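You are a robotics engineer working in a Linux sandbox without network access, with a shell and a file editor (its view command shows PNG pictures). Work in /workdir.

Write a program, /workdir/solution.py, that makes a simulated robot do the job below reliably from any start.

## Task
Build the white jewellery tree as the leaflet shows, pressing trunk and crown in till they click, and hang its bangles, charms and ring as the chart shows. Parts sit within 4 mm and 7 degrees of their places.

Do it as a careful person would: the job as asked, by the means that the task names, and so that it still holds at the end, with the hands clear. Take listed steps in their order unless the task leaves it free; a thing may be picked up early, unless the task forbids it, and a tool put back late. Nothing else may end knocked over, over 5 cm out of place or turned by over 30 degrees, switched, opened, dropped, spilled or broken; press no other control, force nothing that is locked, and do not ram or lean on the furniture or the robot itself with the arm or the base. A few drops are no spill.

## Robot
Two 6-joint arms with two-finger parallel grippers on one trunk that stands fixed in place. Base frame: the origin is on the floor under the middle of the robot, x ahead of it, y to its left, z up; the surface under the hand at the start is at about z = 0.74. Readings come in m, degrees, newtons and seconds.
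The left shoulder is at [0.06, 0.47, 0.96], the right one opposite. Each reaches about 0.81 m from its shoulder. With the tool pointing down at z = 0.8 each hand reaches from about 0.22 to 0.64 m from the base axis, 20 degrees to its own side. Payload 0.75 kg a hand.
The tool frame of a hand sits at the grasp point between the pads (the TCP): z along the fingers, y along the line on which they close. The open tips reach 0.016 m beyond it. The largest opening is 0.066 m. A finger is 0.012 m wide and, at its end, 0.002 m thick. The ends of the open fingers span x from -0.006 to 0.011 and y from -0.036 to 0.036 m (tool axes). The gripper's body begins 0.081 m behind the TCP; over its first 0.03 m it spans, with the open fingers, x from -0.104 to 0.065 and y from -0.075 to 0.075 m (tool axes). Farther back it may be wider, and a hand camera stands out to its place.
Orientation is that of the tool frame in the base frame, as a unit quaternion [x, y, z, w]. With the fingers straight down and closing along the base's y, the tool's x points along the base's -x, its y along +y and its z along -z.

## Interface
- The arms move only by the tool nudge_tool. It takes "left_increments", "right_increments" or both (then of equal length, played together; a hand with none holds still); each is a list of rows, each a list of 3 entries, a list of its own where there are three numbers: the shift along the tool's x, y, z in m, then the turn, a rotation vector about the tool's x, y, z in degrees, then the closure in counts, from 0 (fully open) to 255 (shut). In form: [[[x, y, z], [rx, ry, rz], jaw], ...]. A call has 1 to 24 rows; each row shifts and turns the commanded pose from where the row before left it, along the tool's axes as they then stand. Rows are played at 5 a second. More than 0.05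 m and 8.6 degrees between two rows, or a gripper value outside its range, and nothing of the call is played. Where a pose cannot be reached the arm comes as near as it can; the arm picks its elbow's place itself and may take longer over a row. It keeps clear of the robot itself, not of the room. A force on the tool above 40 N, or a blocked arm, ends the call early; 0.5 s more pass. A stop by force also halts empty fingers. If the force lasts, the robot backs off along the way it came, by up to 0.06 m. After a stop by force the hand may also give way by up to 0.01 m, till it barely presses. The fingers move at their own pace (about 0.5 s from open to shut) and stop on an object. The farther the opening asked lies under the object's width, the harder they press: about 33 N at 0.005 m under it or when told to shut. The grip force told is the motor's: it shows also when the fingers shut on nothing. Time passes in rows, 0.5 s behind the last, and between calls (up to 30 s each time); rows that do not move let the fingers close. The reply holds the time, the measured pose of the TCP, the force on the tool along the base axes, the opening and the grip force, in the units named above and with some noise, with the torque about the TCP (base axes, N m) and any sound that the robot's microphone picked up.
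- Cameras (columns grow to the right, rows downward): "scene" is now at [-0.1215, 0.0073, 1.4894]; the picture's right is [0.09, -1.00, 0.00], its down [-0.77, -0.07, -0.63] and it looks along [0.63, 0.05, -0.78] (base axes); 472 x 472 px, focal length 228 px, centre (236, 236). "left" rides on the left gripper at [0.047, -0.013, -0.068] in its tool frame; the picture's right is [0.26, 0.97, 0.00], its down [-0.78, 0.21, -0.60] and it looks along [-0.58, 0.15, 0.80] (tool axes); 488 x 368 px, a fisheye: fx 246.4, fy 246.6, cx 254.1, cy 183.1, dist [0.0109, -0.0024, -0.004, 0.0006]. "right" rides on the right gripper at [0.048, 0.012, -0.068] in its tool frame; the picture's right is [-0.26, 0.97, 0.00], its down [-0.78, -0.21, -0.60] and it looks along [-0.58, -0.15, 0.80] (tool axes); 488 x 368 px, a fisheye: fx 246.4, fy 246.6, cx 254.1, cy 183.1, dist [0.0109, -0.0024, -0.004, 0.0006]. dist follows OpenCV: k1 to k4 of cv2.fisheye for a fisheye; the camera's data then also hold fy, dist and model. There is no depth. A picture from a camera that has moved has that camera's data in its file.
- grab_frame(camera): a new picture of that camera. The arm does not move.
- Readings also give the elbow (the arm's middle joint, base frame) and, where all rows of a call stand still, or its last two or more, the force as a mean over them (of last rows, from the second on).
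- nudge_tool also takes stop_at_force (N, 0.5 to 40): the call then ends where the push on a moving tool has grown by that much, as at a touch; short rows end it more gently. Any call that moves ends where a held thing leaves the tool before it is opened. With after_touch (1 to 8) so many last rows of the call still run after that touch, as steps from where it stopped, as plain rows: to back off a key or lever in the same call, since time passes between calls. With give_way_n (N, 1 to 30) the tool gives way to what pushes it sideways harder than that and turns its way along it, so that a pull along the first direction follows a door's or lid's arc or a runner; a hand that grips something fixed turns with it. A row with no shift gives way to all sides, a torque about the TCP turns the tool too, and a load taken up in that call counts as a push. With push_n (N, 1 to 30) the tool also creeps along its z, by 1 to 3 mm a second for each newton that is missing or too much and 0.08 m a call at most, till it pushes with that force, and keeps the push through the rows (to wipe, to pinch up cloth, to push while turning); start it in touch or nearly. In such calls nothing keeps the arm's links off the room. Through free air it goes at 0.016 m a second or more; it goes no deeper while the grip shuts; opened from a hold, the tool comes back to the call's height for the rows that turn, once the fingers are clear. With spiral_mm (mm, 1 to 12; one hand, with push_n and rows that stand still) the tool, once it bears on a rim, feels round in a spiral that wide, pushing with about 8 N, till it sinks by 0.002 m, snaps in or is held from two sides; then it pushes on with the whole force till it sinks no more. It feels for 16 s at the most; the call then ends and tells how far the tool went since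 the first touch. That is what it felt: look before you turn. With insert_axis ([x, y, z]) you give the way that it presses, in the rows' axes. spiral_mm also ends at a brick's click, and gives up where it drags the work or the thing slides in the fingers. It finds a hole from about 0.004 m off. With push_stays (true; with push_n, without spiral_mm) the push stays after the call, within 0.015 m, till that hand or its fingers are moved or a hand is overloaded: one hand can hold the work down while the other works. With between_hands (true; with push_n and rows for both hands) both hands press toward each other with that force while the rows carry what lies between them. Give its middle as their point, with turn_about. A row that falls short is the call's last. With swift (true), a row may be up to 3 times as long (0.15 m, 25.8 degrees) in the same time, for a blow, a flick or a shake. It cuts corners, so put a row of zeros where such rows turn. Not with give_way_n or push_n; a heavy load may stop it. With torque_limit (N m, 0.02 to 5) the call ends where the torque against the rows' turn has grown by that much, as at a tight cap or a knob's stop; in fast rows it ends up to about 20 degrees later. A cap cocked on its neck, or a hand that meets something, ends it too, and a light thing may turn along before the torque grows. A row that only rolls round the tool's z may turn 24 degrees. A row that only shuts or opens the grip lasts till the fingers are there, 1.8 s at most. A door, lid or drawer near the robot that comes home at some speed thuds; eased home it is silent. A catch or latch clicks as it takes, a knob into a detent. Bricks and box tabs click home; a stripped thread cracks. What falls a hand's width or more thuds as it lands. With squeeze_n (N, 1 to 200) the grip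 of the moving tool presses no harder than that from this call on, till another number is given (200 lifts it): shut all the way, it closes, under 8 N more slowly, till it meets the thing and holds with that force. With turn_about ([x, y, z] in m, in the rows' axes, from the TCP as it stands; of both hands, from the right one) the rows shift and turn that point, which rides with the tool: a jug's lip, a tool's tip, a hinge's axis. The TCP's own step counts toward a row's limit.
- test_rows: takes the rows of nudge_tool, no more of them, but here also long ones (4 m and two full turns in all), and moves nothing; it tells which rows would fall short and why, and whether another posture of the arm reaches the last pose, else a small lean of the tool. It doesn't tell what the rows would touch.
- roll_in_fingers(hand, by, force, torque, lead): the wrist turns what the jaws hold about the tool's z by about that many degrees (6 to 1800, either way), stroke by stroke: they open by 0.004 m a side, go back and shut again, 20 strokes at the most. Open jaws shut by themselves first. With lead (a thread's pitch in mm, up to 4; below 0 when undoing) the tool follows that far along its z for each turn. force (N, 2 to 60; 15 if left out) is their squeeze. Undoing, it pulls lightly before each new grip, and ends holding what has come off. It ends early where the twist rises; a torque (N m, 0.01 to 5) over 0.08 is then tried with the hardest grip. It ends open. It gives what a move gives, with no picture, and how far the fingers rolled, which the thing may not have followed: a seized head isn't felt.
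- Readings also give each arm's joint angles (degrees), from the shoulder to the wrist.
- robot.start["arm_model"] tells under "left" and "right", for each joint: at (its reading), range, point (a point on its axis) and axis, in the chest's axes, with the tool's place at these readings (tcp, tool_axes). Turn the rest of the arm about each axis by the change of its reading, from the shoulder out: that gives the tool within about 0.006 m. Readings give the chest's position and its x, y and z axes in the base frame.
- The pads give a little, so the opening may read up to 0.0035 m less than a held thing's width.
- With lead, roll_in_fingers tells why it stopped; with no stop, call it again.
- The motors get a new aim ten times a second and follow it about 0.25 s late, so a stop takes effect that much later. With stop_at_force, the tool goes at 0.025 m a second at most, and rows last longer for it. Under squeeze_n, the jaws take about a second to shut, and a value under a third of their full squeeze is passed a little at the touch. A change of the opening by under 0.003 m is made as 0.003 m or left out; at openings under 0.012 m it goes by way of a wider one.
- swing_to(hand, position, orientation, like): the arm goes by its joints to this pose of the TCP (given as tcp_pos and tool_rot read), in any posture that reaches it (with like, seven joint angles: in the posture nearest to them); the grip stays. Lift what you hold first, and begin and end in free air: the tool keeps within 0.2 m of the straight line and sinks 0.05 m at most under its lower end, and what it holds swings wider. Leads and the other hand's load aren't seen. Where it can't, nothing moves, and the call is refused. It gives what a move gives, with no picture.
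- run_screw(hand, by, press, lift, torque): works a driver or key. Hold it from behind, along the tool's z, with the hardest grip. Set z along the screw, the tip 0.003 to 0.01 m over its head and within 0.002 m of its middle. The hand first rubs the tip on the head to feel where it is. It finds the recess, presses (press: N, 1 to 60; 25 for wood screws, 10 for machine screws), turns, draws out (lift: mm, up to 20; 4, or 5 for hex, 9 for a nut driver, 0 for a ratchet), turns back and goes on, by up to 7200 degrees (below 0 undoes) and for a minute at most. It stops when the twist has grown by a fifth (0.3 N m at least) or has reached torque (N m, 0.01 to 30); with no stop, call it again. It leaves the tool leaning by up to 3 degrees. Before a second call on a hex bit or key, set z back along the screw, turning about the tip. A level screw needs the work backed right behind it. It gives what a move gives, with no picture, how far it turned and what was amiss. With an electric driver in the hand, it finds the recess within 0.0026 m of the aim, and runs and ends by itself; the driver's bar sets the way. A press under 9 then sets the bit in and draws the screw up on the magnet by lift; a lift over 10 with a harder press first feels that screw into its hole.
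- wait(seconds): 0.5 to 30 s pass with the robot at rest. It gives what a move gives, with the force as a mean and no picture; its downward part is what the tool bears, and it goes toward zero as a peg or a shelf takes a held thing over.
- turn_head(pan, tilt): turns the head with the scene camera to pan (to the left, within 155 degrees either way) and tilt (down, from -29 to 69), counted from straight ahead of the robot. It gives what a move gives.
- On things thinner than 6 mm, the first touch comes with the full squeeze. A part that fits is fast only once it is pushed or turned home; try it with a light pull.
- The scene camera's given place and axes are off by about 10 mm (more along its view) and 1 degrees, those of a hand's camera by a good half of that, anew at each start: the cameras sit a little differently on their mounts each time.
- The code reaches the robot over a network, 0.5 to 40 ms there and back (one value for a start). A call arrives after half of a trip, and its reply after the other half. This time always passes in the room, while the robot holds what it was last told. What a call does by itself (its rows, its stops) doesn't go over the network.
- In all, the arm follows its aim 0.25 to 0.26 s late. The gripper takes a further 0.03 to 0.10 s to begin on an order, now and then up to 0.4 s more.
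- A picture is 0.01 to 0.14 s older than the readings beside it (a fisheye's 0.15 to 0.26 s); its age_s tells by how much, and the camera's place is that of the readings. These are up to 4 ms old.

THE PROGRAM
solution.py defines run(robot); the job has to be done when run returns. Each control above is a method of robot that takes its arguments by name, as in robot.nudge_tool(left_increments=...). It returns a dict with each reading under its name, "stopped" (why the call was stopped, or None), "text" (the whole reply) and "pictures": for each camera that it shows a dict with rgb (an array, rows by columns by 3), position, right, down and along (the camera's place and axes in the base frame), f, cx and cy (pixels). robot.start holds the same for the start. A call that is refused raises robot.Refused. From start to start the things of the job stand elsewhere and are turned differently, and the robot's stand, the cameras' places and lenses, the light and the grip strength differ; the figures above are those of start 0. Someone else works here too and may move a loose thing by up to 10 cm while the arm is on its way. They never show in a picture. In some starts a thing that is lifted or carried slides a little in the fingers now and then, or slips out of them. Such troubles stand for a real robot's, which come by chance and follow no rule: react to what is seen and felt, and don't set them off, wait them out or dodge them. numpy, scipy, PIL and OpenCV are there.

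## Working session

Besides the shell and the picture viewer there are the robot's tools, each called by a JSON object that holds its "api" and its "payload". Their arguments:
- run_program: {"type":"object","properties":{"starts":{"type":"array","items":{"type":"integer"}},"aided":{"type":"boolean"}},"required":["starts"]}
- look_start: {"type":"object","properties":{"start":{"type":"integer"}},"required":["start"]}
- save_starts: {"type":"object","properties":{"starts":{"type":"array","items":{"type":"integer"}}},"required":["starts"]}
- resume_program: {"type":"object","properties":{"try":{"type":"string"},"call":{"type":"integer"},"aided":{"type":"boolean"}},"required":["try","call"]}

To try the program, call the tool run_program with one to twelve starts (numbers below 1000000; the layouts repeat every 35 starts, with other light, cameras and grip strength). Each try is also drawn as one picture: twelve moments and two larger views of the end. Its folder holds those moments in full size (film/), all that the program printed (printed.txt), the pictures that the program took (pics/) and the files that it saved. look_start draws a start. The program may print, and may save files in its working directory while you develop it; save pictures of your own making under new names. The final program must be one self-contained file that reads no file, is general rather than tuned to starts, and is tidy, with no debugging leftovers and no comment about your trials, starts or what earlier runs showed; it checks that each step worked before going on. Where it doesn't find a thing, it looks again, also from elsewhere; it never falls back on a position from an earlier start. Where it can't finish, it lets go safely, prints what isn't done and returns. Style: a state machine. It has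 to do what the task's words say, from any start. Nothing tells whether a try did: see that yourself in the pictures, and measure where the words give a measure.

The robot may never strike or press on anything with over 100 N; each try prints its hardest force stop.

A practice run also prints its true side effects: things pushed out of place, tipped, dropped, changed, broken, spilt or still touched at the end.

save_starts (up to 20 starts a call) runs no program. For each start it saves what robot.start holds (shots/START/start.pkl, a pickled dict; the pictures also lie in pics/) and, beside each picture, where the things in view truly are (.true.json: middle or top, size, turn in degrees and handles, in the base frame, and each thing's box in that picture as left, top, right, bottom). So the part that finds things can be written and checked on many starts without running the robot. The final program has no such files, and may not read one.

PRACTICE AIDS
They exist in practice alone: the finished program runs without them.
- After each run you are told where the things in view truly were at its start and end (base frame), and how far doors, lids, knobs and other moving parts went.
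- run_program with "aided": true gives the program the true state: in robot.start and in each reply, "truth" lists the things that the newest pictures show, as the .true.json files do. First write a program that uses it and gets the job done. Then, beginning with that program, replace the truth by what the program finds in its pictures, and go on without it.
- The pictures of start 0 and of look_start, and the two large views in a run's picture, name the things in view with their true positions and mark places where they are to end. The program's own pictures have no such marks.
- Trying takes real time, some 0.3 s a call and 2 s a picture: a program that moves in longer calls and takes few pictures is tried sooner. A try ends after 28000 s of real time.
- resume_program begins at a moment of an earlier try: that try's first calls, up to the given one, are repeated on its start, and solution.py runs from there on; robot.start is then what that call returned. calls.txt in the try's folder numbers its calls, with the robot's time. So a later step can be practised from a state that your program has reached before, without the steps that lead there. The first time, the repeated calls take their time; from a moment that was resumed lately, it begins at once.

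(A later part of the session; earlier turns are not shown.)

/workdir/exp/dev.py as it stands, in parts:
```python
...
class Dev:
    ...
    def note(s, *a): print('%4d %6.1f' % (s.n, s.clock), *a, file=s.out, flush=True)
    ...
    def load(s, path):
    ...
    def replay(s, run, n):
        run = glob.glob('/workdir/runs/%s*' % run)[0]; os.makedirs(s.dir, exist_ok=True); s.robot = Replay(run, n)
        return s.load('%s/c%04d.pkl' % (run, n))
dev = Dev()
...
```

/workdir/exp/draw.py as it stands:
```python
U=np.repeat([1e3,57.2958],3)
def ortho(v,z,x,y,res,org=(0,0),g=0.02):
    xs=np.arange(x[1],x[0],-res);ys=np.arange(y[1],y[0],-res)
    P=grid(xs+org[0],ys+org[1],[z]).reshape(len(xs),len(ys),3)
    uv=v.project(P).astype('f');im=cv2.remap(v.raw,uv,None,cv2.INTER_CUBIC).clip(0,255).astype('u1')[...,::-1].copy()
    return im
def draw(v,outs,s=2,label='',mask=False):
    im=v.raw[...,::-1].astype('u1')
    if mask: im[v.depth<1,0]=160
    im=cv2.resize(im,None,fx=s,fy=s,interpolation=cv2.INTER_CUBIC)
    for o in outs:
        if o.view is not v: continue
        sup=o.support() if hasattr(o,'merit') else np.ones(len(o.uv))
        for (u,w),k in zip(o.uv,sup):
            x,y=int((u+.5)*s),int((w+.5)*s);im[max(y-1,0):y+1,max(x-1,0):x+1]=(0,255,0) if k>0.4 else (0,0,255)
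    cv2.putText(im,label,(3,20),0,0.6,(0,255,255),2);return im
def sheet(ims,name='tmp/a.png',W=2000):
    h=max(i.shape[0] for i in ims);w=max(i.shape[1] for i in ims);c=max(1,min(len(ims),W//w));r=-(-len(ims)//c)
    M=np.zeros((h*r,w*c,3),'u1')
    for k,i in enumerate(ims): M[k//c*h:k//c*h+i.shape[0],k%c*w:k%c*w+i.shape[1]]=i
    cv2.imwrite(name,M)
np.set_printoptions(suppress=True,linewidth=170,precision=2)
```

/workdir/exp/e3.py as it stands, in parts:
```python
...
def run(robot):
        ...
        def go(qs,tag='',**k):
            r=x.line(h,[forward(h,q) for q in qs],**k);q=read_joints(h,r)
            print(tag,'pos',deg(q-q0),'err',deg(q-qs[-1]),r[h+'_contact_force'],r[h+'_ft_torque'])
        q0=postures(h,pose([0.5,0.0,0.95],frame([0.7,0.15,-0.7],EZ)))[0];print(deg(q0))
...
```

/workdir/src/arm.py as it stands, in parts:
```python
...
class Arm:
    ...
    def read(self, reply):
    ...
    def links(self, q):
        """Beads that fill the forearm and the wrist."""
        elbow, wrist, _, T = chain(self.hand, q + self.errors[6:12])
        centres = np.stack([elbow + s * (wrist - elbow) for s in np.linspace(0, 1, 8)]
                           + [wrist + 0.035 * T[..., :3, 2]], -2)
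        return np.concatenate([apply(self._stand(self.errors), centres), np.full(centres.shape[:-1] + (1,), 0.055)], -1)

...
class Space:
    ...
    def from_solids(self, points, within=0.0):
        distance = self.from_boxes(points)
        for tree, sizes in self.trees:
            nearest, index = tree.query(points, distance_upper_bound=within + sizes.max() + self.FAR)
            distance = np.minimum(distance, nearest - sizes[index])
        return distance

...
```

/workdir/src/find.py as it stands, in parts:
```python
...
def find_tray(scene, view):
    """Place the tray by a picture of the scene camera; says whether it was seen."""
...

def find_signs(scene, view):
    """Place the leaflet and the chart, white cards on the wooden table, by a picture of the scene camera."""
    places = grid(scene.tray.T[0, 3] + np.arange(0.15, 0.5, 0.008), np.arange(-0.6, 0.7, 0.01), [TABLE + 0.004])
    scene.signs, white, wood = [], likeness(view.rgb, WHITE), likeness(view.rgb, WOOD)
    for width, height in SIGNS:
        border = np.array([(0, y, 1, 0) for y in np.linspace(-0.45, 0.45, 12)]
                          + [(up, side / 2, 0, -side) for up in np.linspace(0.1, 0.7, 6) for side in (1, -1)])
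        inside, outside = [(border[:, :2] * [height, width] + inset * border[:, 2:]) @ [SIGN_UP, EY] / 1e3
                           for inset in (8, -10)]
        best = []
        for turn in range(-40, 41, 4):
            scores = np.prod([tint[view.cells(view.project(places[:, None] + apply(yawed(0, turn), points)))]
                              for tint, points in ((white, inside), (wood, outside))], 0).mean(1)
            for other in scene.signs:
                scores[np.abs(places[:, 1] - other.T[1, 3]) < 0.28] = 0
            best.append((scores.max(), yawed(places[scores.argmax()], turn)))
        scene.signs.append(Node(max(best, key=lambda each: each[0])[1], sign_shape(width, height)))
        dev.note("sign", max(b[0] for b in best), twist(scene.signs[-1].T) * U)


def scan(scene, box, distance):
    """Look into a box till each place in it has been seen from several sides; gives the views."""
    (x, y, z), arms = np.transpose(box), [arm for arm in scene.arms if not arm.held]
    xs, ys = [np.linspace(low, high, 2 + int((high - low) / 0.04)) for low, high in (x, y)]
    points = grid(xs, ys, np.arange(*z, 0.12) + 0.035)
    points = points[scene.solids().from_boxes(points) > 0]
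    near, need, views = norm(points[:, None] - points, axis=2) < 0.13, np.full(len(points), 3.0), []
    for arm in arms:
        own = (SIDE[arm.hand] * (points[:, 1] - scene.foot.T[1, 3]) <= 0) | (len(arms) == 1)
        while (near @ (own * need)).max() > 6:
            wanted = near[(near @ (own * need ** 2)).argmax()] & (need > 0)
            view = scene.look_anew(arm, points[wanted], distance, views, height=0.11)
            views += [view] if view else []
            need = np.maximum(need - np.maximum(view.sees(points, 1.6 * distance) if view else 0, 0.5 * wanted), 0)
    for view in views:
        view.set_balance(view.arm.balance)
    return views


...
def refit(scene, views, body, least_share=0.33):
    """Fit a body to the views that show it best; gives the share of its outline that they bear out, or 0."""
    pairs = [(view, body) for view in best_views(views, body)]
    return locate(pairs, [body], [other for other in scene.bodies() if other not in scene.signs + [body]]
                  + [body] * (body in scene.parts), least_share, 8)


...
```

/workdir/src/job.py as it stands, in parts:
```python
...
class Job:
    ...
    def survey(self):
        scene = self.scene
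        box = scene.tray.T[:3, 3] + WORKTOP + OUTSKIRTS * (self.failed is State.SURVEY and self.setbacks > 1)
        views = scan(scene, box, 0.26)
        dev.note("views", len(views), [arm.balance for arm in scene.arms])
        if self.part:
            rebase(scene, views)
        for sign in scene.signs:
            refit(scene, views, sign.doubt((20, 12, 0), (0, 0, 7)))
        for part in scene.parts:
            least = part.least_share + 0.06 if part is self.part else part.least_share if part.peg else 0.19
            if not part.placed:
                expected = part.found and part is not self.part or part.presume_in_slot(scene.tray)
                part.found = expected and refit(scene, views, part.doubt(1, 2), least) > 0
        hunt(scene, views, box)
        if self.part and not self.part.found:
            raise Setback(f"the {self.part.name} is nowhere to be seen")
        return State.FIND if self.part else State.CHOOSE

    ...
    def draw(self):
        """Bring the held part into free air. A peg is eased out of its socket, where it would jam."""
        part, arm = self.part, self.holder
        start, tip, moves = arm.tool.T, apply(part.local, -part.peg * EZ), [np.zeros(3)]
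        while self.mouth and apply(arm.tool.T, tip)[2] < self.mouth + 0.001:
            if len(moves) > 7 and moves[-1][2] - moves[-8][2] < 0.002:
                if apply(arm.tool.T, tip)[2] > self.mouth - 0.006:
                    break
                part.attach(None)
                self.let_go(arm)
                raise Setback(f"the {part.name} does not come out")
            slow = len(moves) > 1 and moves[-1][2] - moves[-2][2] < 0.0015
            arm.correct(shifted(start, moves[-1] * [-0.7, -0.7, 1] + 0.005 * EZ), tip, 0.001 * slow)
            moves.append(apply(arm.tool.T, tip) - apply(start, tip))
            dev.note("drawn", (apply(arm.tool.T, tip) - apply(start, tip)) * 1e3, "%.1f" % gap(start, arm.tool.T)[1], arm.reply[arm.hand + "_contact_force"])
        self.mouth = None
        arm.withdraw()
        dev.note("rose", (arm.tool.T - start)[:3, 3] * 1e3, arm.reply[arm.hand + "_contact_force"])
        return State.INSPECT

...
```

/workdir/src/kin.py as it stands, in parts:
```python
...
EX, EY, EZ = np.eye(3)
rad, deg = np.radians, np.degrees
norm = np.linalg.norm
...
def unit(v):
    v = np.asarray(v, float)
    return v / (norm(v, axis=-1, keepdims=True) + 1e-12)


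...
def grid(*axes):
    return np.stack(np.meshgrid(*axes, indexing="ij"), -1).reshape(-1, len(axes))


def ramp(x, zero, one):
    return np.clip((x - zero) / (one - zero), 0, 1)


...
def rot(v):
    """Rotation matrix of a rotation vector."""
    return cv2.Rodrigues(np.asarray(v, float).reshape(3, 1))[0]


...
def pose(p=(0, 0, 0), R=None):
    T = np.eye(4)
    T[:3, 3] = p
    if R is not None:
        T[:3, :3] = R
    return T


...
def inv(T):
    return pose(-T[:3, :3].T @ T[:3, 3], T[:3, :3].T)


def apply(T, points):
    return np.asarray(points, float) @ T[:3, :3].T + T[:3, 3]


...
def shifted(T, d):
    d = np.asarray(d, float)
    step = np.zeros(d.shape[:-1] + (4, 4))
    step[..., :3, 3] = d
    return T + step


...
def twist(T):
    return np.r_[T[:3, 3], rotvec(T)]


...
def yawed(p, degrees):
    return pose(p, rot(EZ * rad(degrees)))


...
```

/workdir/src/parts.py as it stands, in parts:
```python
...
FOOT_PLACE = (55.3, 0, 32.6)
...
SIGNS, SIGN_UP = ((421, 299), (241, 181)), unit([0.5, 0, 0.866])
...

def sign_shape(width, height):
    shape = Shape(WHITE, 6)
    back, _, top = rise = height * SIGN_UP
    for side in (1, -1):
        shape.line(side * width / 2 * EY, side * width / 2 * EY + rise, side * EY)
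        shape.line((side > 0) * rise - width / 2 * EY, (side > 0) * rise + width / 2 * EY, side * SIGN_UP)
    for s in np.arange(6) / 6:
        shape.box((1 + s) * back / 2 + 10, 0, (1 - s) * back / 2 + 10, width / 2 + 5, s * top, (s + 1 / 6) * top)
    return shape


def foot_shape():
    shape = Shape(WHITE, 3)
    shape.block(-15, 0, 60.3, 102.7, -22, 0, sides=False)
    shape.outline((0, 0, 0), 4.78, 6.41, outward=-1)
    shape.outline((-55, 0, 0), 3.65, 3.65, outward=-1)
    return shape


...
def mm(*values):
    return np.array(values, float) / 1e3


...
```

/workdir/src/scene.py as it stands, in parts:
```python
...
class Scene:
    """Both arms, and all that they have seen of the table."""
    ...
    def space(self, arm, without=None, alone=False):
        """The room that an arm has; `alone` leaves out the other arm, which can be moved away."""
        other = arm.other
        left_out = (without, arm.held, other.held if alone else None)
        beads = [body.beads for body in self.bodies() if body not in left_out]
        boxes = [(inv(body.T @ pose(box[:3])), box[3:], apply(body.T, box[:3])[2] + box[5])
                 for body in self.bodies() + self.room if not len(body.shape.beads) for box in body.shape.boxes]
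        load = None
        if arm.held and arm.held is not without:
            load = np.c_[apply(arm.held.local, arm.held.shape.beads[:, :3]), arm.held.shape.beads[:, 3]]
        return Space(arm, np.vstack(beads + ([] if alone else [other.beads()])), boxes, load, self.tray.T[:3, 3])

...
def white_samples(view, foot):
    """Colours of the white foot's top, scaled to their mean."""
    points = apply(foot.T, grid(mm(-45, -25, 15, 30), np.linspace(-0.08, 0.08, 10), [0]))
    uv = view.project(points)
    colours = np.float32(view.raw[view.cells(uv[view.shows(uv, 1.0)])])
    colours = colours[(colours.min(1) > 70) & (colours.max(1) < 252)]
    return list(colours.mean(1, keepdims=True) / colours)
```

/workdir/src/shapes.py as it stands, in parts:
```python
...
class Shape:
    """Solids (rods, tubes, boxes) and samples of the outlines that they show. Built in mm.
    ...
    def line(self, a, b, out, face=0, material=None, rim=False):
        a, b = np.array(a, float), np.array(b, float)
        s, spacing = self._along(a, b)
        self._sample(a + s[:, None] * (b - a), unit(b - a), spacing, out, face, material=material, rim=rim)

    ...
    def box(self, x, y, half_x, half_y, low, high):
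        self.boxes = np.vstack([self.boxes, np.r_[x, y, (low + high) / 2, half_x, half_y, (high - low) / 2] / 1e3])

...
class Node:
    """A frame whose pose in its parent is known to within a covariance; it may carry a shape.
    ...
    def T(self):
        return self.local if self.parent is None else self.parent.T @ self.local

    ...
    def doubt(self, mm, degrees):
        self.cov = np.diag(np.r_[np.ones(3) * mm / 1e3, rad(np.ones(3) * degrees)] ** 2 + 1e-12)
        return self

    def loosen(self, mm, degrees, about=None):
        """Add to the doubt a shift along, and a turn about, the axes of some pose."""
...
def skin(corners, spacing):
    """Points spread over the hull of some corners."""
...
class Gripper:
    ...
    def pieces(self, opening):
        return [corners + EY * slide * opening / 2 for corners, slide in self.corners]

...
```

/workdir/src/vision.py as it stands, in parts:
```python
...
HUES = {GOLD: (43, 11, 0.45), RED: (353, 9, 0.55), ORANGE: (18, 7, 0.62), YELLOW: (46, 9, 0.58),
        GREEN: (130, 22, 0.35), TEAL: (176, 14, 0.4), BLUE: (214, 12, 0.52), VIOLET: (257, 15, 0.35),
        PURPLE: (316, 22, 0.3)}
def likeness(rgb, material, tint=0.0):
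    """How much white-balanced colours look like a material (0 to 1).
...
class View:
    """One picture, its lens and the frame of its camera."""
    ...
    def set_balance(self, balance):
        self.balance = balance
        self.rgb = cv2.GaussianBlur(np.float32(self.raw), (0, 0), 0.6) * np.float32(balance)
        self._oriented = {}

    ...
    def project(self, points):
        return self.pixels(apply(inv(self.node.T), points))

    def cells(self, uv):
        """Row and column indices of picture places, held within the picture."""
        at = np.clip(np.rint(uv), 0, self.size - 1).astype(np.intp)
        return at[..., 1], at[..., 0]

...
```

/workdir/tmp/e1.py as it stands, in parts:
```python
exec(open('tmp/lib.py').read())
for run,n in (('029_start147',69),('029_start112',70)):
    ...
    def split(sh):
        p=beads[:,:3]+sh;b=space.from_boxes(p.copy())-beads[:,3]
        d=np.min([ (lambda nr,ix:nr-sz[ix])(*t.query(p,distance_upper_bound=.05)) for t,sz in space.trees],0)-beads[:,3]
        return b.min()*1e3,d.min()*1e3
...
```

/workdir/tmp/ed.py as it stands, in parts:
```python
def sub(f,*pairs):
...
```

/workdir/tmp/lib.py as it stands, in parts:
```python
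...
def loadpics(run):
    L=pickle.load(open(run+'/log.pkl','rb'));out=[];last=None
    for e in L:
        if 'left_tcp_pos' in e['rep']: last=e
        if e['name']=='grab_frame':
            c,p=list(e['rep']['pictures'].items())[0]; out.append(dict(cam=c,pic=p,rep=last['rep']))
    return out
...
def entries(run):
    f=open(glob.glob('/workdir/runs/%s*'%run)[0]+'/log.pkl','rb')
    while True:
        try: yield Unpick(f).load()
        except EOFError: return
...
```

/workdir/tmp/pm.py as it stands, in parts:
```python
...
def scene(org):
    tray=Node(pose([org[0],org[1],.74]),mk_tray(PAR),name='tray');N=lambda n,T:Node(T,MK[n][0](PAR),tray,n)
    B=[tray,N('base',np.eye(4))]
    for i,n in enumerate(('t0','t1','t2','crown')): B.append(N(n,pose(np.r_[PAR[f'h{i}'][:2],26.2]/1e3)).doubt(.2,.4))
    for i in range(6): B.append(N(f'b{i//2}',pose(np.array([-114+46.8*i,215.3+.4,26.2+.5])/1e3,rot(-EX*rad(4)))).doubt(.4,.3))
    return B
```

```bash
cd /workdir && export OMP_NUM_THREADS=1 OPENBLAS_NUM_THREADS=1; cat > tmp/e2.py <<'E'
exec(open('tmp/lib.py').read())
names='finger finger knuckle knuckle rail housing bracket lens'.split()
for run,n,m,hand in (('029_start90',943,953,0),('029_start101',1025,1035,1),('029_start101',1045,1054,1)):
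    job=dev.replay(run,n);sc=job.scene;arm=sc.arms[hand]
    for e in entries(run):
        if e['n']==m: arm.read(e['rep']);print(e['rep'][arm.hand+'_contact_force'],e['rep'][arm.hand+'_ft_torque'],e['rep'][arm.hand+'_tcp_pos']);break
    sp=sc.space(arm,job.part,alone=True);T=arm.tool.T
    print(run,m,'tool',T[:3]*[1,1,1,1e3],'tray',sc.tray.T[:3,3]*1e3,'ring',job.part.middle*1e3,'open',arm.opening)
    for nm,c in zip(names,arm.gripper.pieces(arm.opening)):
        p=apply(T,skin(c,0.004));d=sp.from_solids(p);k=d.argmin();st=np.maximum(p[:,0]-0.18,p[:,2]-0.845);j=st.argmin()
        print('  ',nm,'room %.1f'%(d[k]*1e3),p[k]*1e3,'stand %.1f'%(st[j]*1e3),p[j]*1e3)
    L=arm.links(arm.q);print('   links',(sp.from_solids(L[:,:3],0.055)-0.055)*1e3, L[-2:,:3]*1e3)
    print('   parts',[(p.name,(p.middle*1e3).round().tolist()) for p in sc.parts if p.found and norm(p.middle-T[:3,3])<0.13])
E
python3 tmp/e2.py; ls runs/029_start90/v09[45]* runs/029_start101/v103*
```

```text
[-3.1, 7.4, 8.5] [-0.09, -0.3, 0.23] [0.2826, -0.099, 0.7727]
029_start90 953 tool [[   0.25    0.95   -0.2   257.27]
 [   0.73   -0.32   -0.61 -110.5 ]
 [  -0.64    0.01   -0.77  769.28]] tray [435.47  -7.33 740.  ] ring [ 250.72 -110.49  744.9 ] open 0.0507
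   finger room 0.9 [ 280.44 -121.56  751.94] stand 97.6 [ 277.59 -129.86  759.22]
   finger room 11.5 [ 230.48 -104.8   751.52] stand 30.7 [210.71 -86.75 811.85]
   knuckle room 20.0 [300.59 -77.61 786.16] stand 108.4 [ 288.42 -113.23  812.82]
   knuckle room 29.6 [209.64 -86.79 812.16] stand 29.6 [209.64 -86.79 812.16]
   rail room 15.1 [195.14 -57.85 848.9 ] stand 15.1 [195.14 -57.85 848.9 ]
   housing room 51.1 [231.07 -60.36 866.36] stand 51.1 [231.07 -60.36 866.36]
   bracket room 54.9 [ 234.87 -107.7   898.77] stand 54.9 [ 234.87 -107.7   898.77]
   lens room 19.0 [286.44 -16.88 784.1 ] stand 74.7 [254.67 -32.71 794.34]
   links [117.55 135.28 153.01 170.74 188.47 177.26 152.69  61.67  54.77] [[296.67  10.79 923.11]
 [289.77 -10.46 896.17]]
   parts [('green ring', [251.0, -110.0, 745.0])]
[-1.0, 8.9, 19.1] [-0.34, -0.46, 0.14] [0.2611, -0.0839, 0.765]
029_start101 1035 tool [[  0.04  -1.     0.04 272.58]
 [ -0.87  -0.05  -0.49 -90.93]
 [  0.49  -0.01  -0.87 765.74]] tray [459.75  -3.08 740.  ] ring [ 273.8  -102.64  744.9 ] open 0.0507
   finger room 10.6 [245.75 -97.65 750.57] stand 39.0 [219.01 -56.47 787.77]
   finger room 0.3 [300.37 -94.72 751.29] stand 118.4 [298.37 -94.83 751.27]
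   knuckle room 36.1 [216.09 -29.48 823.02] stand 36.1 [216.09 -29.48 823.02]
   knuckle room 22.5 [309.05 -51.2  788.73] stand 119.1 [299.06 -25.03 824.13]
   rail room 12.7 [192.68 -20.5  841.06] stand 12.7 [192.68 -20.5  841.06]
   housing room 45.4 [225.44  11.03 886.63] stand 45.4 [225.44  11.03 886.63]
   bracket room 41.5 [288.21  36.88 806.65] stand 60.7 [240.68  62.38 813.08]
   lens room 62.8 [242.82 -64.75 864.4 ] stand 62.8 [242.82 -64.75 864.4 ]
   links [114.99 128.57 142.16 155.74 169.32 182.9  169.35 145.26  31.38] [[265.06   6.08 940.26]
 [266.38 -10.92 909.69]]
   parts [('green ring', [274.0, -103.0, 745.0])]
[-0.9, -4.6, 16.6] [-0.57, -0.29, -0.07] [0.2717, -0.0907, 0.7595]
029_start101 1054 tool [[ -0.73  -0.54  -0.42 280.43]
 [ -0.46   0.84  -0.28 -99.85]
 [  0.5   -0.01  -0.86 757.65]] tray [459.75  -3.08 740.  ] ring [ 274.05 -102.73  744.9 ] open 0.0515
   finger room 2.7 [260.82 -79.62 742.7 ] stand 72.5 [252.51 -84.89 748.45]
   finger room 0.7 [ 298.99 -125.75  749.37] stand 101.4 [ 281.39 -129.92  748.96]
   knuckle room 26.6 [303.95 -47.35 792.76] stand 71.9 [251.91 -54.93 805.09]
   knuckle room 13.4 [ 329.27 -105.28  779.63] stand 117.2 [ 297.2  -125.55  805.88]
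   rail room 46.5 [294.42  -1.14 812.71] stand 79.4 [259.43 -23.32 836.95]
   housing room 61.2 [324.23 -23.44 827.42] stand 100.5 [280.48 -51.16 857.72]
   bracket room 21.0 [380.77  -7.83 786.69] stand 157.0 [337.   -35.32 838.95]
   lens room 68.4 [264.45 -77.15 834.56] stand 68.9 [248.86 -86.92 854.59]
   links [168.35 137.35 166.29 195.23 208.12 183.78 159.43 129.49 104.88] [[364.49 -44.02 930.08]
 [349.77 -53.81 899.88]]
   parts [('green ring', [274.0, -103.0, 745.0])]
runs/029_start101/v1030_camera.jpg
runs/029_start101/v1030_green_ring.jpg
runs/029_start101/v1034_camera.jpg
runs/029_start101/v1034_green_ring.jpg
runs/029_start90/v0941_camera.jpg
runs/029_start90/v0943_camera.jpg
runs/029_start90/v0943_green_ring.jpg
runs/029_start90/v0948_camera.jpg
runs/029_start90/v0948_green_ring.jpg
runs/029_start90/v0950_camera.jpg
runs/029_start90/v0950_green_ring.jpg
```

```bash
cd /workdir; python3 - <<'E'
import cv2,numpy as np
fs=['runs/029_start90/v0934_green_ring.jpg','runs/029_start90/v0972_green_ring.jpg','runs/029_start101/v1016_green_ring.jpg','runs/029_start101/v1030_green_ring.jpg']
ims=[cv2.imread(f) for f in fs];print([i.shape for i in ims])
ims=[cv2.resize(i,(976,736)) for i in ims]
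cv2.imwrite('tmp/a.png',np.vstack([np.hstack(ims[:2]),np.hstack(ims[2:])]))
E
grep -n "def search" -B2 -A30 src/vision.py | head -5; sed -n '/^class Outline/,/^def search/p' src/vision.py | grep -vE '^\s*$' | head -120
```

```text
[(736, 976, 3), (736, 976, 3), (736, 976, 3), (736, 976, 3)]
250-
251-
252:def search(outlines, node, steps, blur):
253-    """Edge scores of the outlines for each of many small steps of one node."""
254-    score = np.zeros(len(steps))
class Outline:
    """The samples of one body's outline that one view should show."""
    def __init__(self, view, body, occluders):
        self.view, self.body = view, body
        camera = view.node.T
        relative = inv(camera) @ body.T
        rows, R = body.shape.samples, relative[:3, :3].T
        centre, tangent, radius = apply(relative, rows[:, 0:3]), rows[:, 3:6] @ R, rows[:, 12]
        aside = cross(tangent, centre)
        reach = norm(aside, axis=1) + 1e-9
        aside /= reach[:, None]
        sine = np.clip(np.abs(radius) / reach, 0, 0.9)
        point = (centre + aside * (radius * np.sqrt(1 - sine ** 2))[:, None]
                 + cross(tangent, aside) * (np.abs(radius) * sine)[:, None])
        out = rows[:, 6:9] @ R + aside * np.sign(radius)[:, None]
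        uv, distance = view.pixels(point), norm(point, axis=1)
        facing = dot(rows[:, 9:12] @ R, point) / distance
        keep = (view.shows(uv, distance) & (point[:, 2] > 0.005) & (sine < 0.8)
                & np.where(rows[:, 15], facing * dot(out, point) < 0, facing <= -0.1 * norm(rows[:, 9:12], axis=1)))
        if keep.any():
            keep[keep] = ~hidden(camera[:3, 3], apply(camera, point[keep]), occluders)
        rows, point, tangent, out = rows[keep], point[keep], tangent[keep], out[keep]
        self.index, self.uv, self.distance = np.flatnonzero(keep), uv[keep], distance[keep]
        self.points = apply(camera, point)
        slope = (view.pixels(point[:, None] + 1e-6 * np.eye(3)) - self.uv[:, None]) / 1e-6
        run = np.einsum("ni,nij->nj", tangent, slope)
        self.normal = unit(run[:, ::-1] * [1, -1])
        self.normal *= np.where(np.einsum("ni,nij,nj->n", out, slope, self.normal) < 0, -1, 1)[:, None]
        self.gradient = np.einsum("nij,nj->ni", slope, self.normal) @ camera[:3, :3].T
        self.weight = np.minimum(norm(run, axis=1) * rows[:, 13] / 5, 1)
        self.material = rows[:, 14].astype(int)
    def find_edges(self, reach, most=4):
        """Offsets (px) and merits of the likeliest edges along each sample's normal."""
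        view, steps = self.view, np.arange(-reach - 1.5, reach + 1.6, 0.5)
        line = self.uv[:, None] + steps[:, None] * self.normal[:, None]
        beside = (self.normal[:, ::-1] * [1, -1])[:, None]
        colour = sample_image(view.rgb, np.array([line - beside, line, line + beside])).mean(0)
        change = norm(colour[:, 2:] - colour[:, :-2], axis=2)
        before, here, after = change[:, :-2], change[:, 1:-1], change[:, 2:]
        contrast = np.maximum(here - 1.5, 0) / (colour[:, 2:-2].mean(2) + 25)
        inside, fitting = colour[:, np.maximum(np.arange(len(steps) - 4) - 1, 0)], np.zeros_like(here)
        for material in np.unique(self.material):
            fitting[self.material == material] = likeness(inside[self.material == material], material, 0.1)
        peak = (here >= before) & (here > after) & view.shows(line[:, 2:-2], self.distance[:, None])
        merit = peak * contrast ** 2 / (contrast ** 2 + 0.07 ** 2) * (0.15 + 0.85 * fitting)
        place = steps[2:-2] + 0.25 * (before - after) / np.minimum(before - 2 * here + after, -1e-6)
        best = np.argsort(-merit, axis=1)[:, :most]
        self.merit = np.take_along_axis(merit, best, 1)
        self.offset = np.clip(np.take_along_axis(place, best, 1), -reach - 2, reach + 2)
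        return self
    def slopes(self, node):
        """How the samples move along their normals as the node moves in its own axes."""
        sign = (node in self.body.lineage()) - (node in self.view.node.lineage())
        if not sign:
            return np.zeros((len(self.uv), 6))
        T = node.T
        return sign * np.hstack([self.gradient @ T[:3, :3],
                                 cross(self.points - T[:3, 3], self.gradient) @ T[:3, :3]])
    def support(self, within=1.0):
        """For each sample, how well an edge bears it out (0 to 1)."""
        return (self.merit * np.exp(-0.5 * (self.offset / within) ** 2)).max(1)
def assign(offset, merit, moved, spread):
    """Soft choice among each sample's edges: the offset aimed at and the trust in it."""
    share = merit * np.exp(-0.5 * ((offset - moved[:, None]) / spread) ** 2)
    total = share.sum(1)
    return (share * offset).sum(1) / (total + 1e-9), total / (total + 0.15)
def fit(pairs, free, occluders, reaches, start=None, noise=0.7):
    """Move the free nodes till the outlines of (view, body) pairs lie on edges.
    Each node's pose and covariance at the call are its prior; the first may start a
    step away from there. Gives the outlines at the end and the nodes' joint covariance.
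    """
    priors = [inv(node.local) for node in free]
    if start is not None:
        free[0].local = free[0].local @ untwist(start)
    stiffness = np.zeros((6 * len(free),) * 2)
    for k, node in enumerate(free):
        stiffness[6 * k:6 * k + 6, 6 * k:6 * k + 6] = np.linalg.inv(node.cov)
    outlines, normal = [], stiffness
    for reach in reaches:
        outlines = [o.find_edges(reach) for o in (Outline(v, b, occluders) for v, b in pairs) if len(o.uv)]
        if not outlines:
            break
        J = np.vstack([np.hstack([o.slopes(node) for node in free]) for o in outlines])
        offset, merit = np.vstack([o.offset for o in outlines]), np.vstack([o.merit for o in outlines])
        weight = np.concatenate([o.weight for o in outlines])
        pull = stiffness @ np.concatenate([twist(p @ node.local) for p, node in zip(priors, free)])
        step = np.zeros(6 * len(free))
        for spread in np.geomspace(reach / 2, max(0.5, reach / 6), 8):
            aim, trust = assign(offset, merit, J @ step, spread)
            w = weight * trust / max(noise, 0.7 * spread) ** 2
            normal = (J.T * w) @ J + stiffness
            step = np.linalg.solve(normal, J.T @ (w * aim) - pull)
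        for k, node in enumerate(free):
            node.local = node.local @ untwist(step[6 * k:])
        for o, moved in zip(outlines, np.split(J @ step, np.cumsum([len(o.uv) for o in outlines]))):
            o.offset -= moved[:, None]
            o.uv = o.uv + moved[:, None] * o.normal
    return outlines, np.linalg.inv(normal)
def agreement(outlines, body=None):
    """The share of the outlines that edges bear out, and their weight."""
    chosen = [o for o in outlines if body in (None, o.body)]
    total = sum(o.weight.sum() for o in chosen)
    return sum((o.weight * o.support()).sum() for o in chosen) / (total + 1e-6), total
def direction_bins(normal):
    return np.rint(np.arctan2(normal[..., 1], normal[..., 0]) * 8 / np.pi).astype(np.intp) % 8
def search(outlines, node, steps, blur):
```

View /workdir/tmp/a.png

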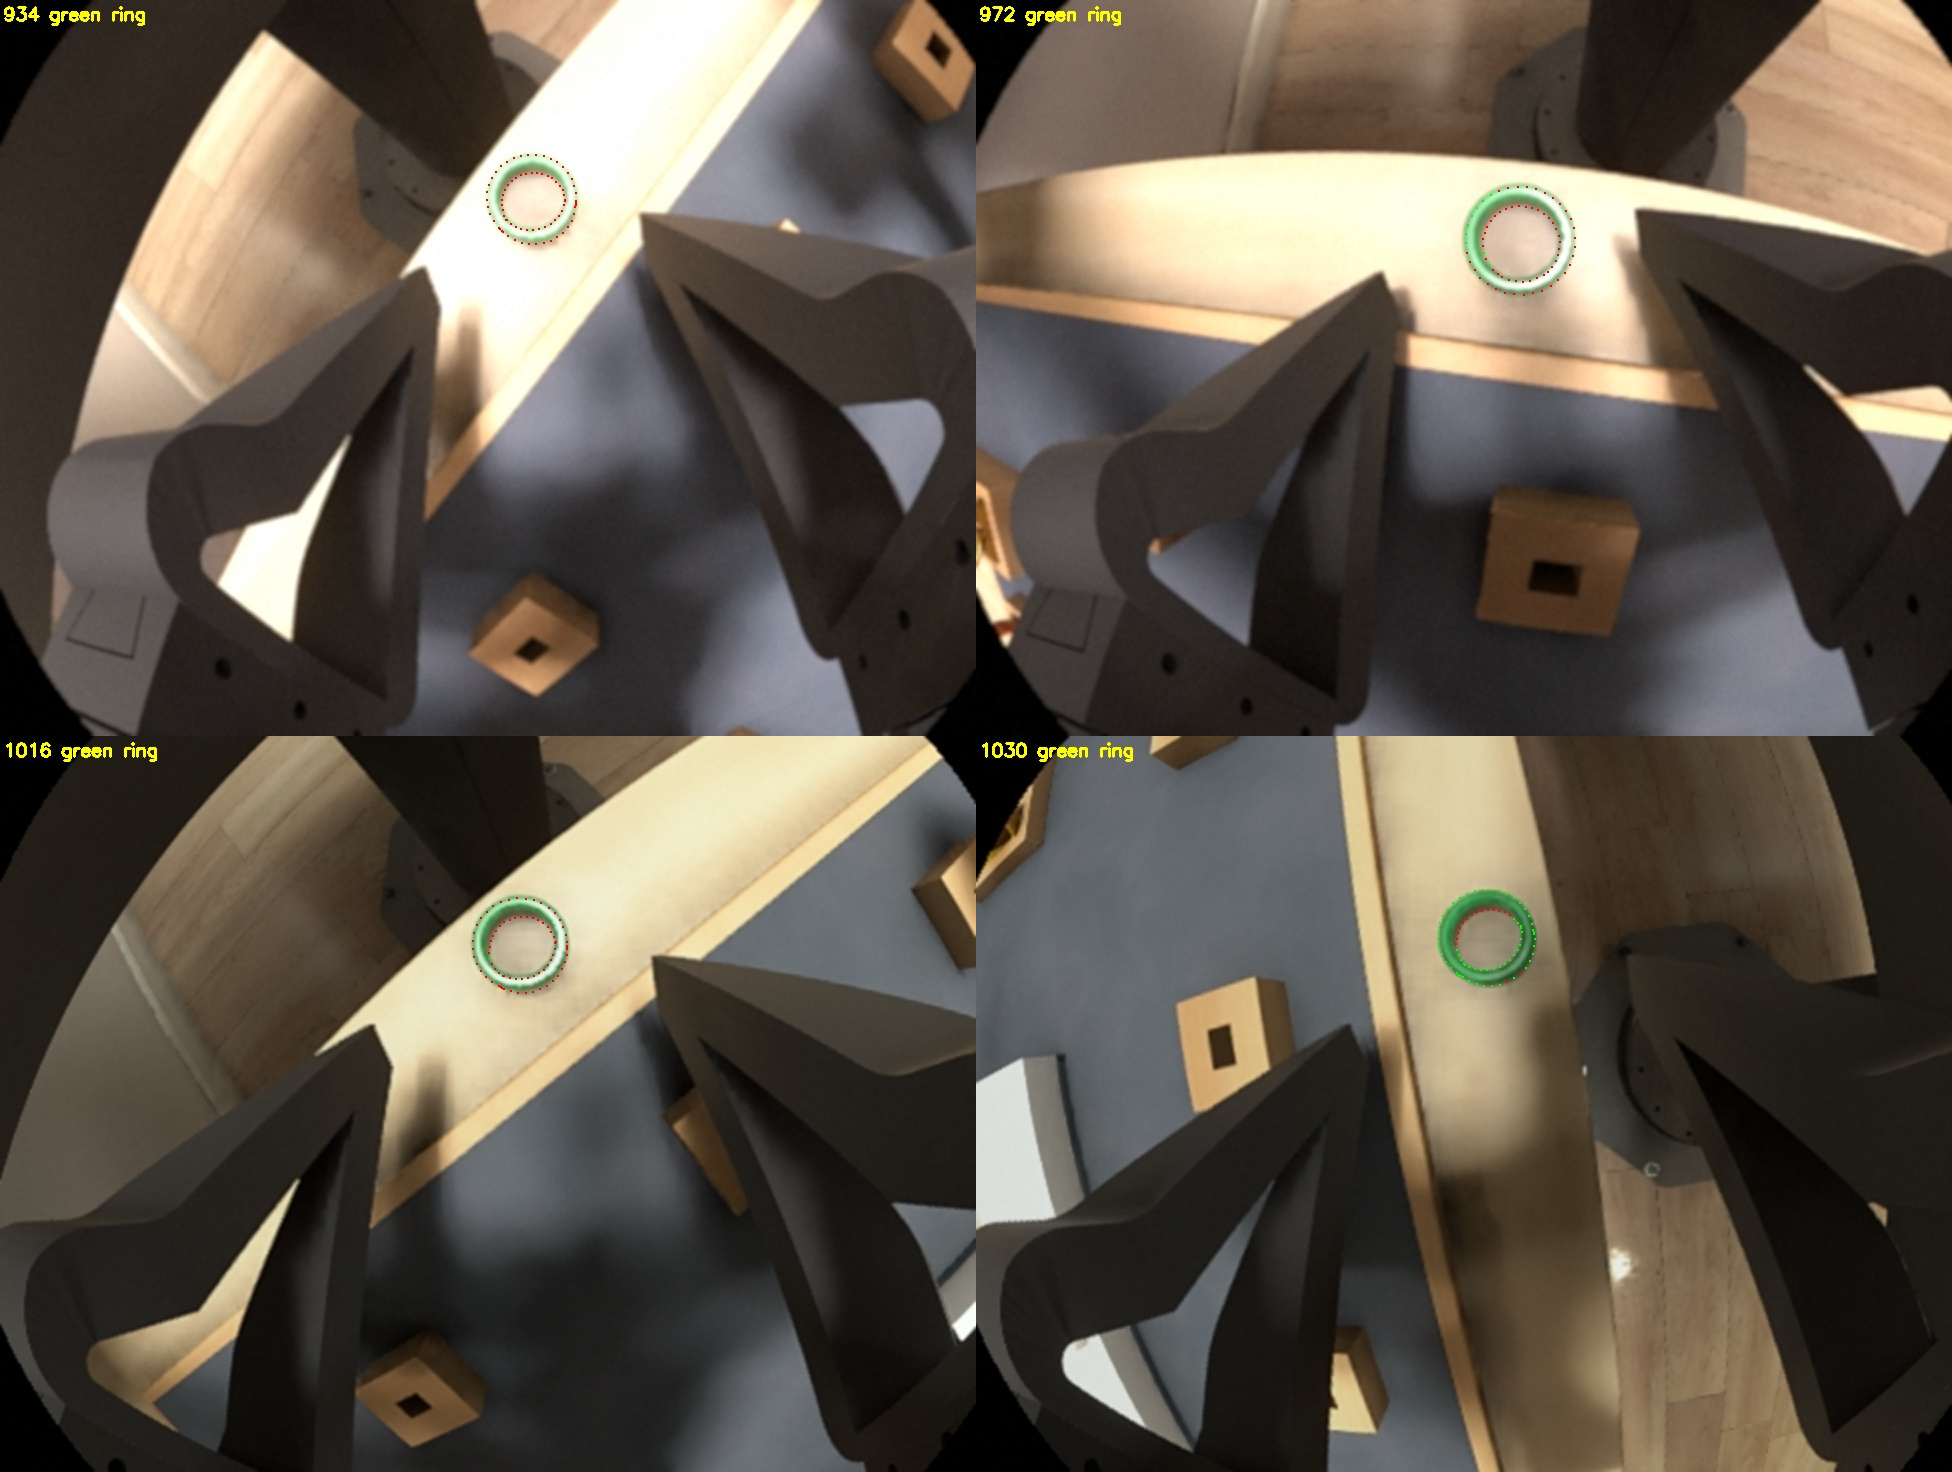

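```bash
cd /workdir && export OMP_NUM_THREADS=1 OPENBLAS_NUM_THREADS=1; cat tmp/ed.py; grep -n "SIGN" src/*.py; sed -n '/^class View/,/def set_balance/p' src/vision.py | head -40; cat runs/028_start112/pics/006_scene.json | head -c 600; sed -n '/def replay/,/^$/p' exp/dev.py
```

```text
def sub(f,*pairs):
    p='/workdir/src/%s.py'%f;s=open(p).read()
    for a,b in zip(pairs[::2],pairs[1::2]):
        if isinstance(a,tuple):
            i=s.index(a[0]);j=s.index(a[1],i+1) if a[1] else len(s);s=s[:i]+b+s[j:]
        else:
            assert s.count(a)==1,(f,a,s.count(a));s=s.replace(a,b)
    open(p,'w').write(s)
src/find.py:56:    for width, height in SIGNS:
src/find.py:59:        inside, outside = [(border[:, :2] * [height, width] + inset * border[:, 2:]) @ [SIGN_UP, EY] / 1e3
src/parts.py:30:SIGNS, SIGN_UP = ((421, 299), (241, 181)), unit([0.5, 0, 0.866])
src/parts.py:68:    back, _, top = rise = height * SIGN_UP
src/parts.py:71:        shape.line((side > 0) * rise - width / 2 * EY, (side > 0) * rise + width / 2 * EY, side * SIGN_UP)
class View:
    """One picture, its lens and the frame of its camera."""

    def __init__(self, picture, node=None, balance=(1, 1, 1)):
        self.raw = np.asarray(picture["rgb"], np.uint8)
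        self.focal = np.array([picture["f"], picture.get("fy", picture["f"])], float)
        self.centre = np.array([picture["cx"], picture["cy"]], float) - 0.5
        self.dist = np.array(picture["dist"], float) if picture.get("model") == "fisheye" else None
        self.told = pose(picture["position"], frame(picture["along"], picture["right"]))
        self.node = node or Node(self.told)
        self.size = np.array(self.raw.shape[1::-1])
        self.clear = np.zeros(self.raw.shape[:2], np.uint8)
        self.clear[2:-2, 2:-2] = 1
        if self.dist is not None:
            v, u = np.indices(self.clear.shape)
            self.clear[np.hypot(u - self.centre[0], v - self.centre[1]) > 1.02 * self.focal[0]] = 0
        self.depth = 9 * np.float32(self.clear)
        self.set_balance(balance)

    def set_balance(self, balance):
{"position": [-0.1156, 0.0005, 1.4974], "right": [0.0061, -1.0, 0.0], "down": [-0.714, -0.0044, -0.7001], "along": [0.7001, 0.0043, -0.714], "f": 177.8, "cx": 236.0, "cy": 236.0, "age_s": 0.023}    def replay(s, run, n):
        run = glob.glob('/workdir/runs/%s*' % run)[0]; os.makedirs(s.dir, exist_ok=True); s.robot = Replay(run, n)
        return s.load('%s/c%04d.pkl' % (run, n))
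dev = Dev()
def run(robot):
    dev.out = open('out.txt', 'w'); dev.log = open('log.pkl', 'wb'); dev.dir = ''; dev.tag = 'p%08x' % np.random.default_rng().integers(1 << 32)
    dev.robot = Tap(robot); dev.stop = STOP; cv2.setNumThreads(1)
    try:
        job = dev.load(RESUME) if RESUME else None
        dev.record('start', {}, robot.start)
        job = job or Job(dev.robot)
        globals().get('experiment', Job.run)(job)
    except Replay.End: pass
    except Exception: dev.note(traceback.format_exc()); print(traceback.format_exc()[-160:])
    dev.note('end wall %.0f cpu %.0f' % (time.time() - dev.t0, time.process_time()))
```

```bash
cd /workdir && export OMP_NUM_THREADS=1 OPENBLAS_NUM_THREADS=1; cat > tmp/s1.py <<'E'
# tray + signs from every parked scene picture -> tmp/s1.pkl (views)
exec(open('tmp/lib.py').read())
from PIL import Image
class R: pass
out=[]
for d in sorted(glob.glob('runs/02[6-9]_*')):
    f=sorted(glob.glob(d+'/pics/00[1-9]_scene.png'))
    if not f: continue
    p=json.load(open(f[0][:-3]+'json'));p['rgb']=np.array(Image.open(f[0]).convert('RGB'))
    R.start=pickle.load(open('shots/0/start.pkl','rb'))
    sc=Scene(R);v=View(p);ok=find_tray(sc,v)
    v.set_balance(np.median(white_samples(v, sc.foot) + [np.ones(3)], 0))
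    out.append((d,p,v.node.T,sc.tray.T,v.balance))
    print(d,ok,int(d.split('start')[1])%35,sc.tray.T[:3,3]*1e3,np.array(v.balance),flush=True)
pickle.dump(out,open('tmp/s1.pkl','wb'))
E
python3 tmp/s1.py | awk '{print $2}' | sort | uniq -c
python3 - <<'E'
exec(open('/workdir/tmp/ed.py').read())
sub('parts',
"SIGNS, SIGN_UP = ((421, 299), (241, 181)), unit([0.5, 0, 0.866])",
"SIGNS, SIGN_LEAN = ((421, 299), (241, 181)), pose(R=rot(rad(30) * EY))",
("def sign_shape","def foot_shape"),
'''def sign_shape(width, height):
    """A card that stands on the y axis, and the room that its prop takes up behind it."""
    shape = Shape(WHITE, 6)
    for side in (1, -1):
        shape.line((0, side * width / 2, 0), (0, side * width / 2, height), side * EY)
        shape.line((0, -width / 2, (side > 0) * height), (0, width / 2, (side > 0) * height), side * EZ)
    shape.box(0.25 * height - 2, 0, 0.25 * height, width / 2 + 5, 0, height + 5)
    return shape


''')
sub('scene',"apply(body.T, box[:3])[2] + box[5])","apply(body.T, box[:3])[2] + abs(body.T[2, :3]) @ box[3:])")
sub('job',"refit(scene, views, sign.doubt((20, 12, 0), (0, 0, 7)))","refit(scene, views, sign.doubt(0, 0).loosen((20, 12, 0), (0, 0, 7), sign.T @ inv(SIGN_LEAN)))")
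sub('find',("def find_signs","def scan"),
'''def find_signs(scene, view):
    """Place the leaflet and the chart by a picture of the scene camera: white cards on a table of a warmer colour."""
    places = grid(np.arange(0.15, 0.42, 0.008), np.arange(-0.5, 0.5, 0.01), [0.004]) + scene.tray.T[:3, 3]
    scene.signs, white, warmth = [], likeness(view.rgb, WHITE), np.log((view.rgb[..., 0] + 6) / (view.rgb[..., 2] + 6))
    for width, height in SIGNS:
        border = np.array([(y, 0, 0, 1) for y in np.linspace(-0.45, 0.45, 12)]
                          + [(side / 2, up, -side, 0) for up in np.linspace(0.1, 0.7, 6) for side in (1, -1)])
        rims = [(border[:, :2] * [width, height] + inset * border[:, 2:]) @ [EY, EZ] / 1e3 for inset in (8, -10)]
        best = []
        for turned in (yawed(0, turn) @ SIGN_LEAN for turn in range(-40, 41, 4)):
            inside, outside = [view.cells(view.project(places[:, None] + apply(turned, rim))) for rim in rims]
            scores = (white[inside] * np.sqrt(ramp(warmth[outside] - warmth[inside], 0.02, 0.25))).mean(1)
            for other in scene.signs:
                scores[np.abs(places[:, 1] - other.T[1, 3]) < 0.28] = 0
            best.append((scores.max(), shifted(turned, places[scores.argmax()])))
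        scene.signs.append(Node(max(best, key=lambda each: each[0])[1], sign_shape(width, height)))
        dev.note("sign", max(b[0] for b in best), twist(scene.signs[-1].T @ inv(SIGN_LEAN)) * U)


''')
sub('vision',"GREEN: (130, 22, 0.35)","GREEN: (130, 22, 0.22)")
E
cat > tmp/s2.py <<'E'
exec(open('tmp/lib.py').read())
class S: pass
rows=[]
for d,p,T,tray,bal in pickle.load(open('tmp/s1.pkl','rb')):
    res=[]
    for gain in (1,1.35,0.55):
        q=dict(p);q['rgb']=np.uint8(np.clip(p['rgb']*gain,0,255))
        v=View(q,Node(T),bal);sc=S();sc.tray=Node(tray);sc.foot=Node(pose(mm(*FOOT_PLACE)),None,sc.tray);notes=[]
        v.set_balance(np.median(white_samples(v, sc.foot) + [np.ones(3)], 0))
        dev.note=lambda *a:notes.append(a)
        find_signs(sc,v)
        res.append(np.array([[n[1]*100,*(n[2][:2]-tray[:2,3]*1e3),n[2][5]] for n in notes]))
    rows.append((int(d.split('start')[1])%35,d[5:],res))
for l,d,res in sorted(rows,key=lambda r:r[0]):
    print('%2d %-13s'%(l,d),' '.join('%4.0f'%x for x in res[0].ravel()),'|',*['%3.0f %3.0f d%3.0f'%(*r[:,0],np.abs(r-res[0])[:,1:3].max()) for r in res[1:]])
E
python3 tmp/s2.py
```

```text
     20 True
 0 028_start105    84  206 -310    0   78  230  320    0 |  91  79 d  0  83  78 d  0
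 7 028_start112    77  270 -330   16   58  206  320    0 |  39  35 d160  76  58 d  0
 7 029_start112    77  270 -330   16   58  206  320    0 |  39  35 d220  76  58 d  0
 7 029_start147    67  278 -330   16   72  206  310    4 |  70  77 d  0  65  71 d 10
13 028_start83     73  198 -330    4   93  222  350    4 |  82  98 d 10  72  92 d  0
17 028_start87     83  222 -340    0   93  230  310    0 |  66  85 d 10  82  91 d  0
18 028_start88     75  262 -370   16   78  214  350  -16 |  81  84 d 10  74  74 d  0
20 028_start90     86  230 -320   -8   96  238  330   12 |  93  78 d  0  85  95 d  0
20 029_start125    85  230 -320   -8   95  238  330   16 |  93  98 d  0  84  94 d  0
20 029_start90     86  230 -320   -8   96  238  330   12 |  93  78 d  0  85  95 d  0
21 028_start91     89  238 -300   -8   85  190  290    0 |  65  79 d 16  88  84 d 10
23 028_start93     87  238 -270  -16   87  190  330    4 |  89  89 d  8  85  86 d  0
24 028_start94     81  262 -300    0   98  246  320    0 |  71  47 d190  80  98 d  0
25 028_start95     82  238 -330   -8   93  246  300   32 |  91  95 d 10  81  92 d  0
27 029_start97     83  246 -360    0   93  230  310   12 |  87  98 d  0  81  91 d  0
28 029_start98     76  230 -320   -4   74  254  380  -28 |  87  86 d  8  76  72 d  0
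29 029_start99     83  238 -350   -4   72  230  330  -24 |  86  90 d  0  82  71 d  0
30 029_start100    74  230 -370   16   87  230  310   -4 |  73  94 d  8  73  86 d  0
31 029_start101    75  270 -370   16   95  230  290   12 |  85  86 d  0  73  92 d  0
33 029_start103    80  214 -300    8   74  174  330   -4 |  88  82 d  0  78  73 d  0
```

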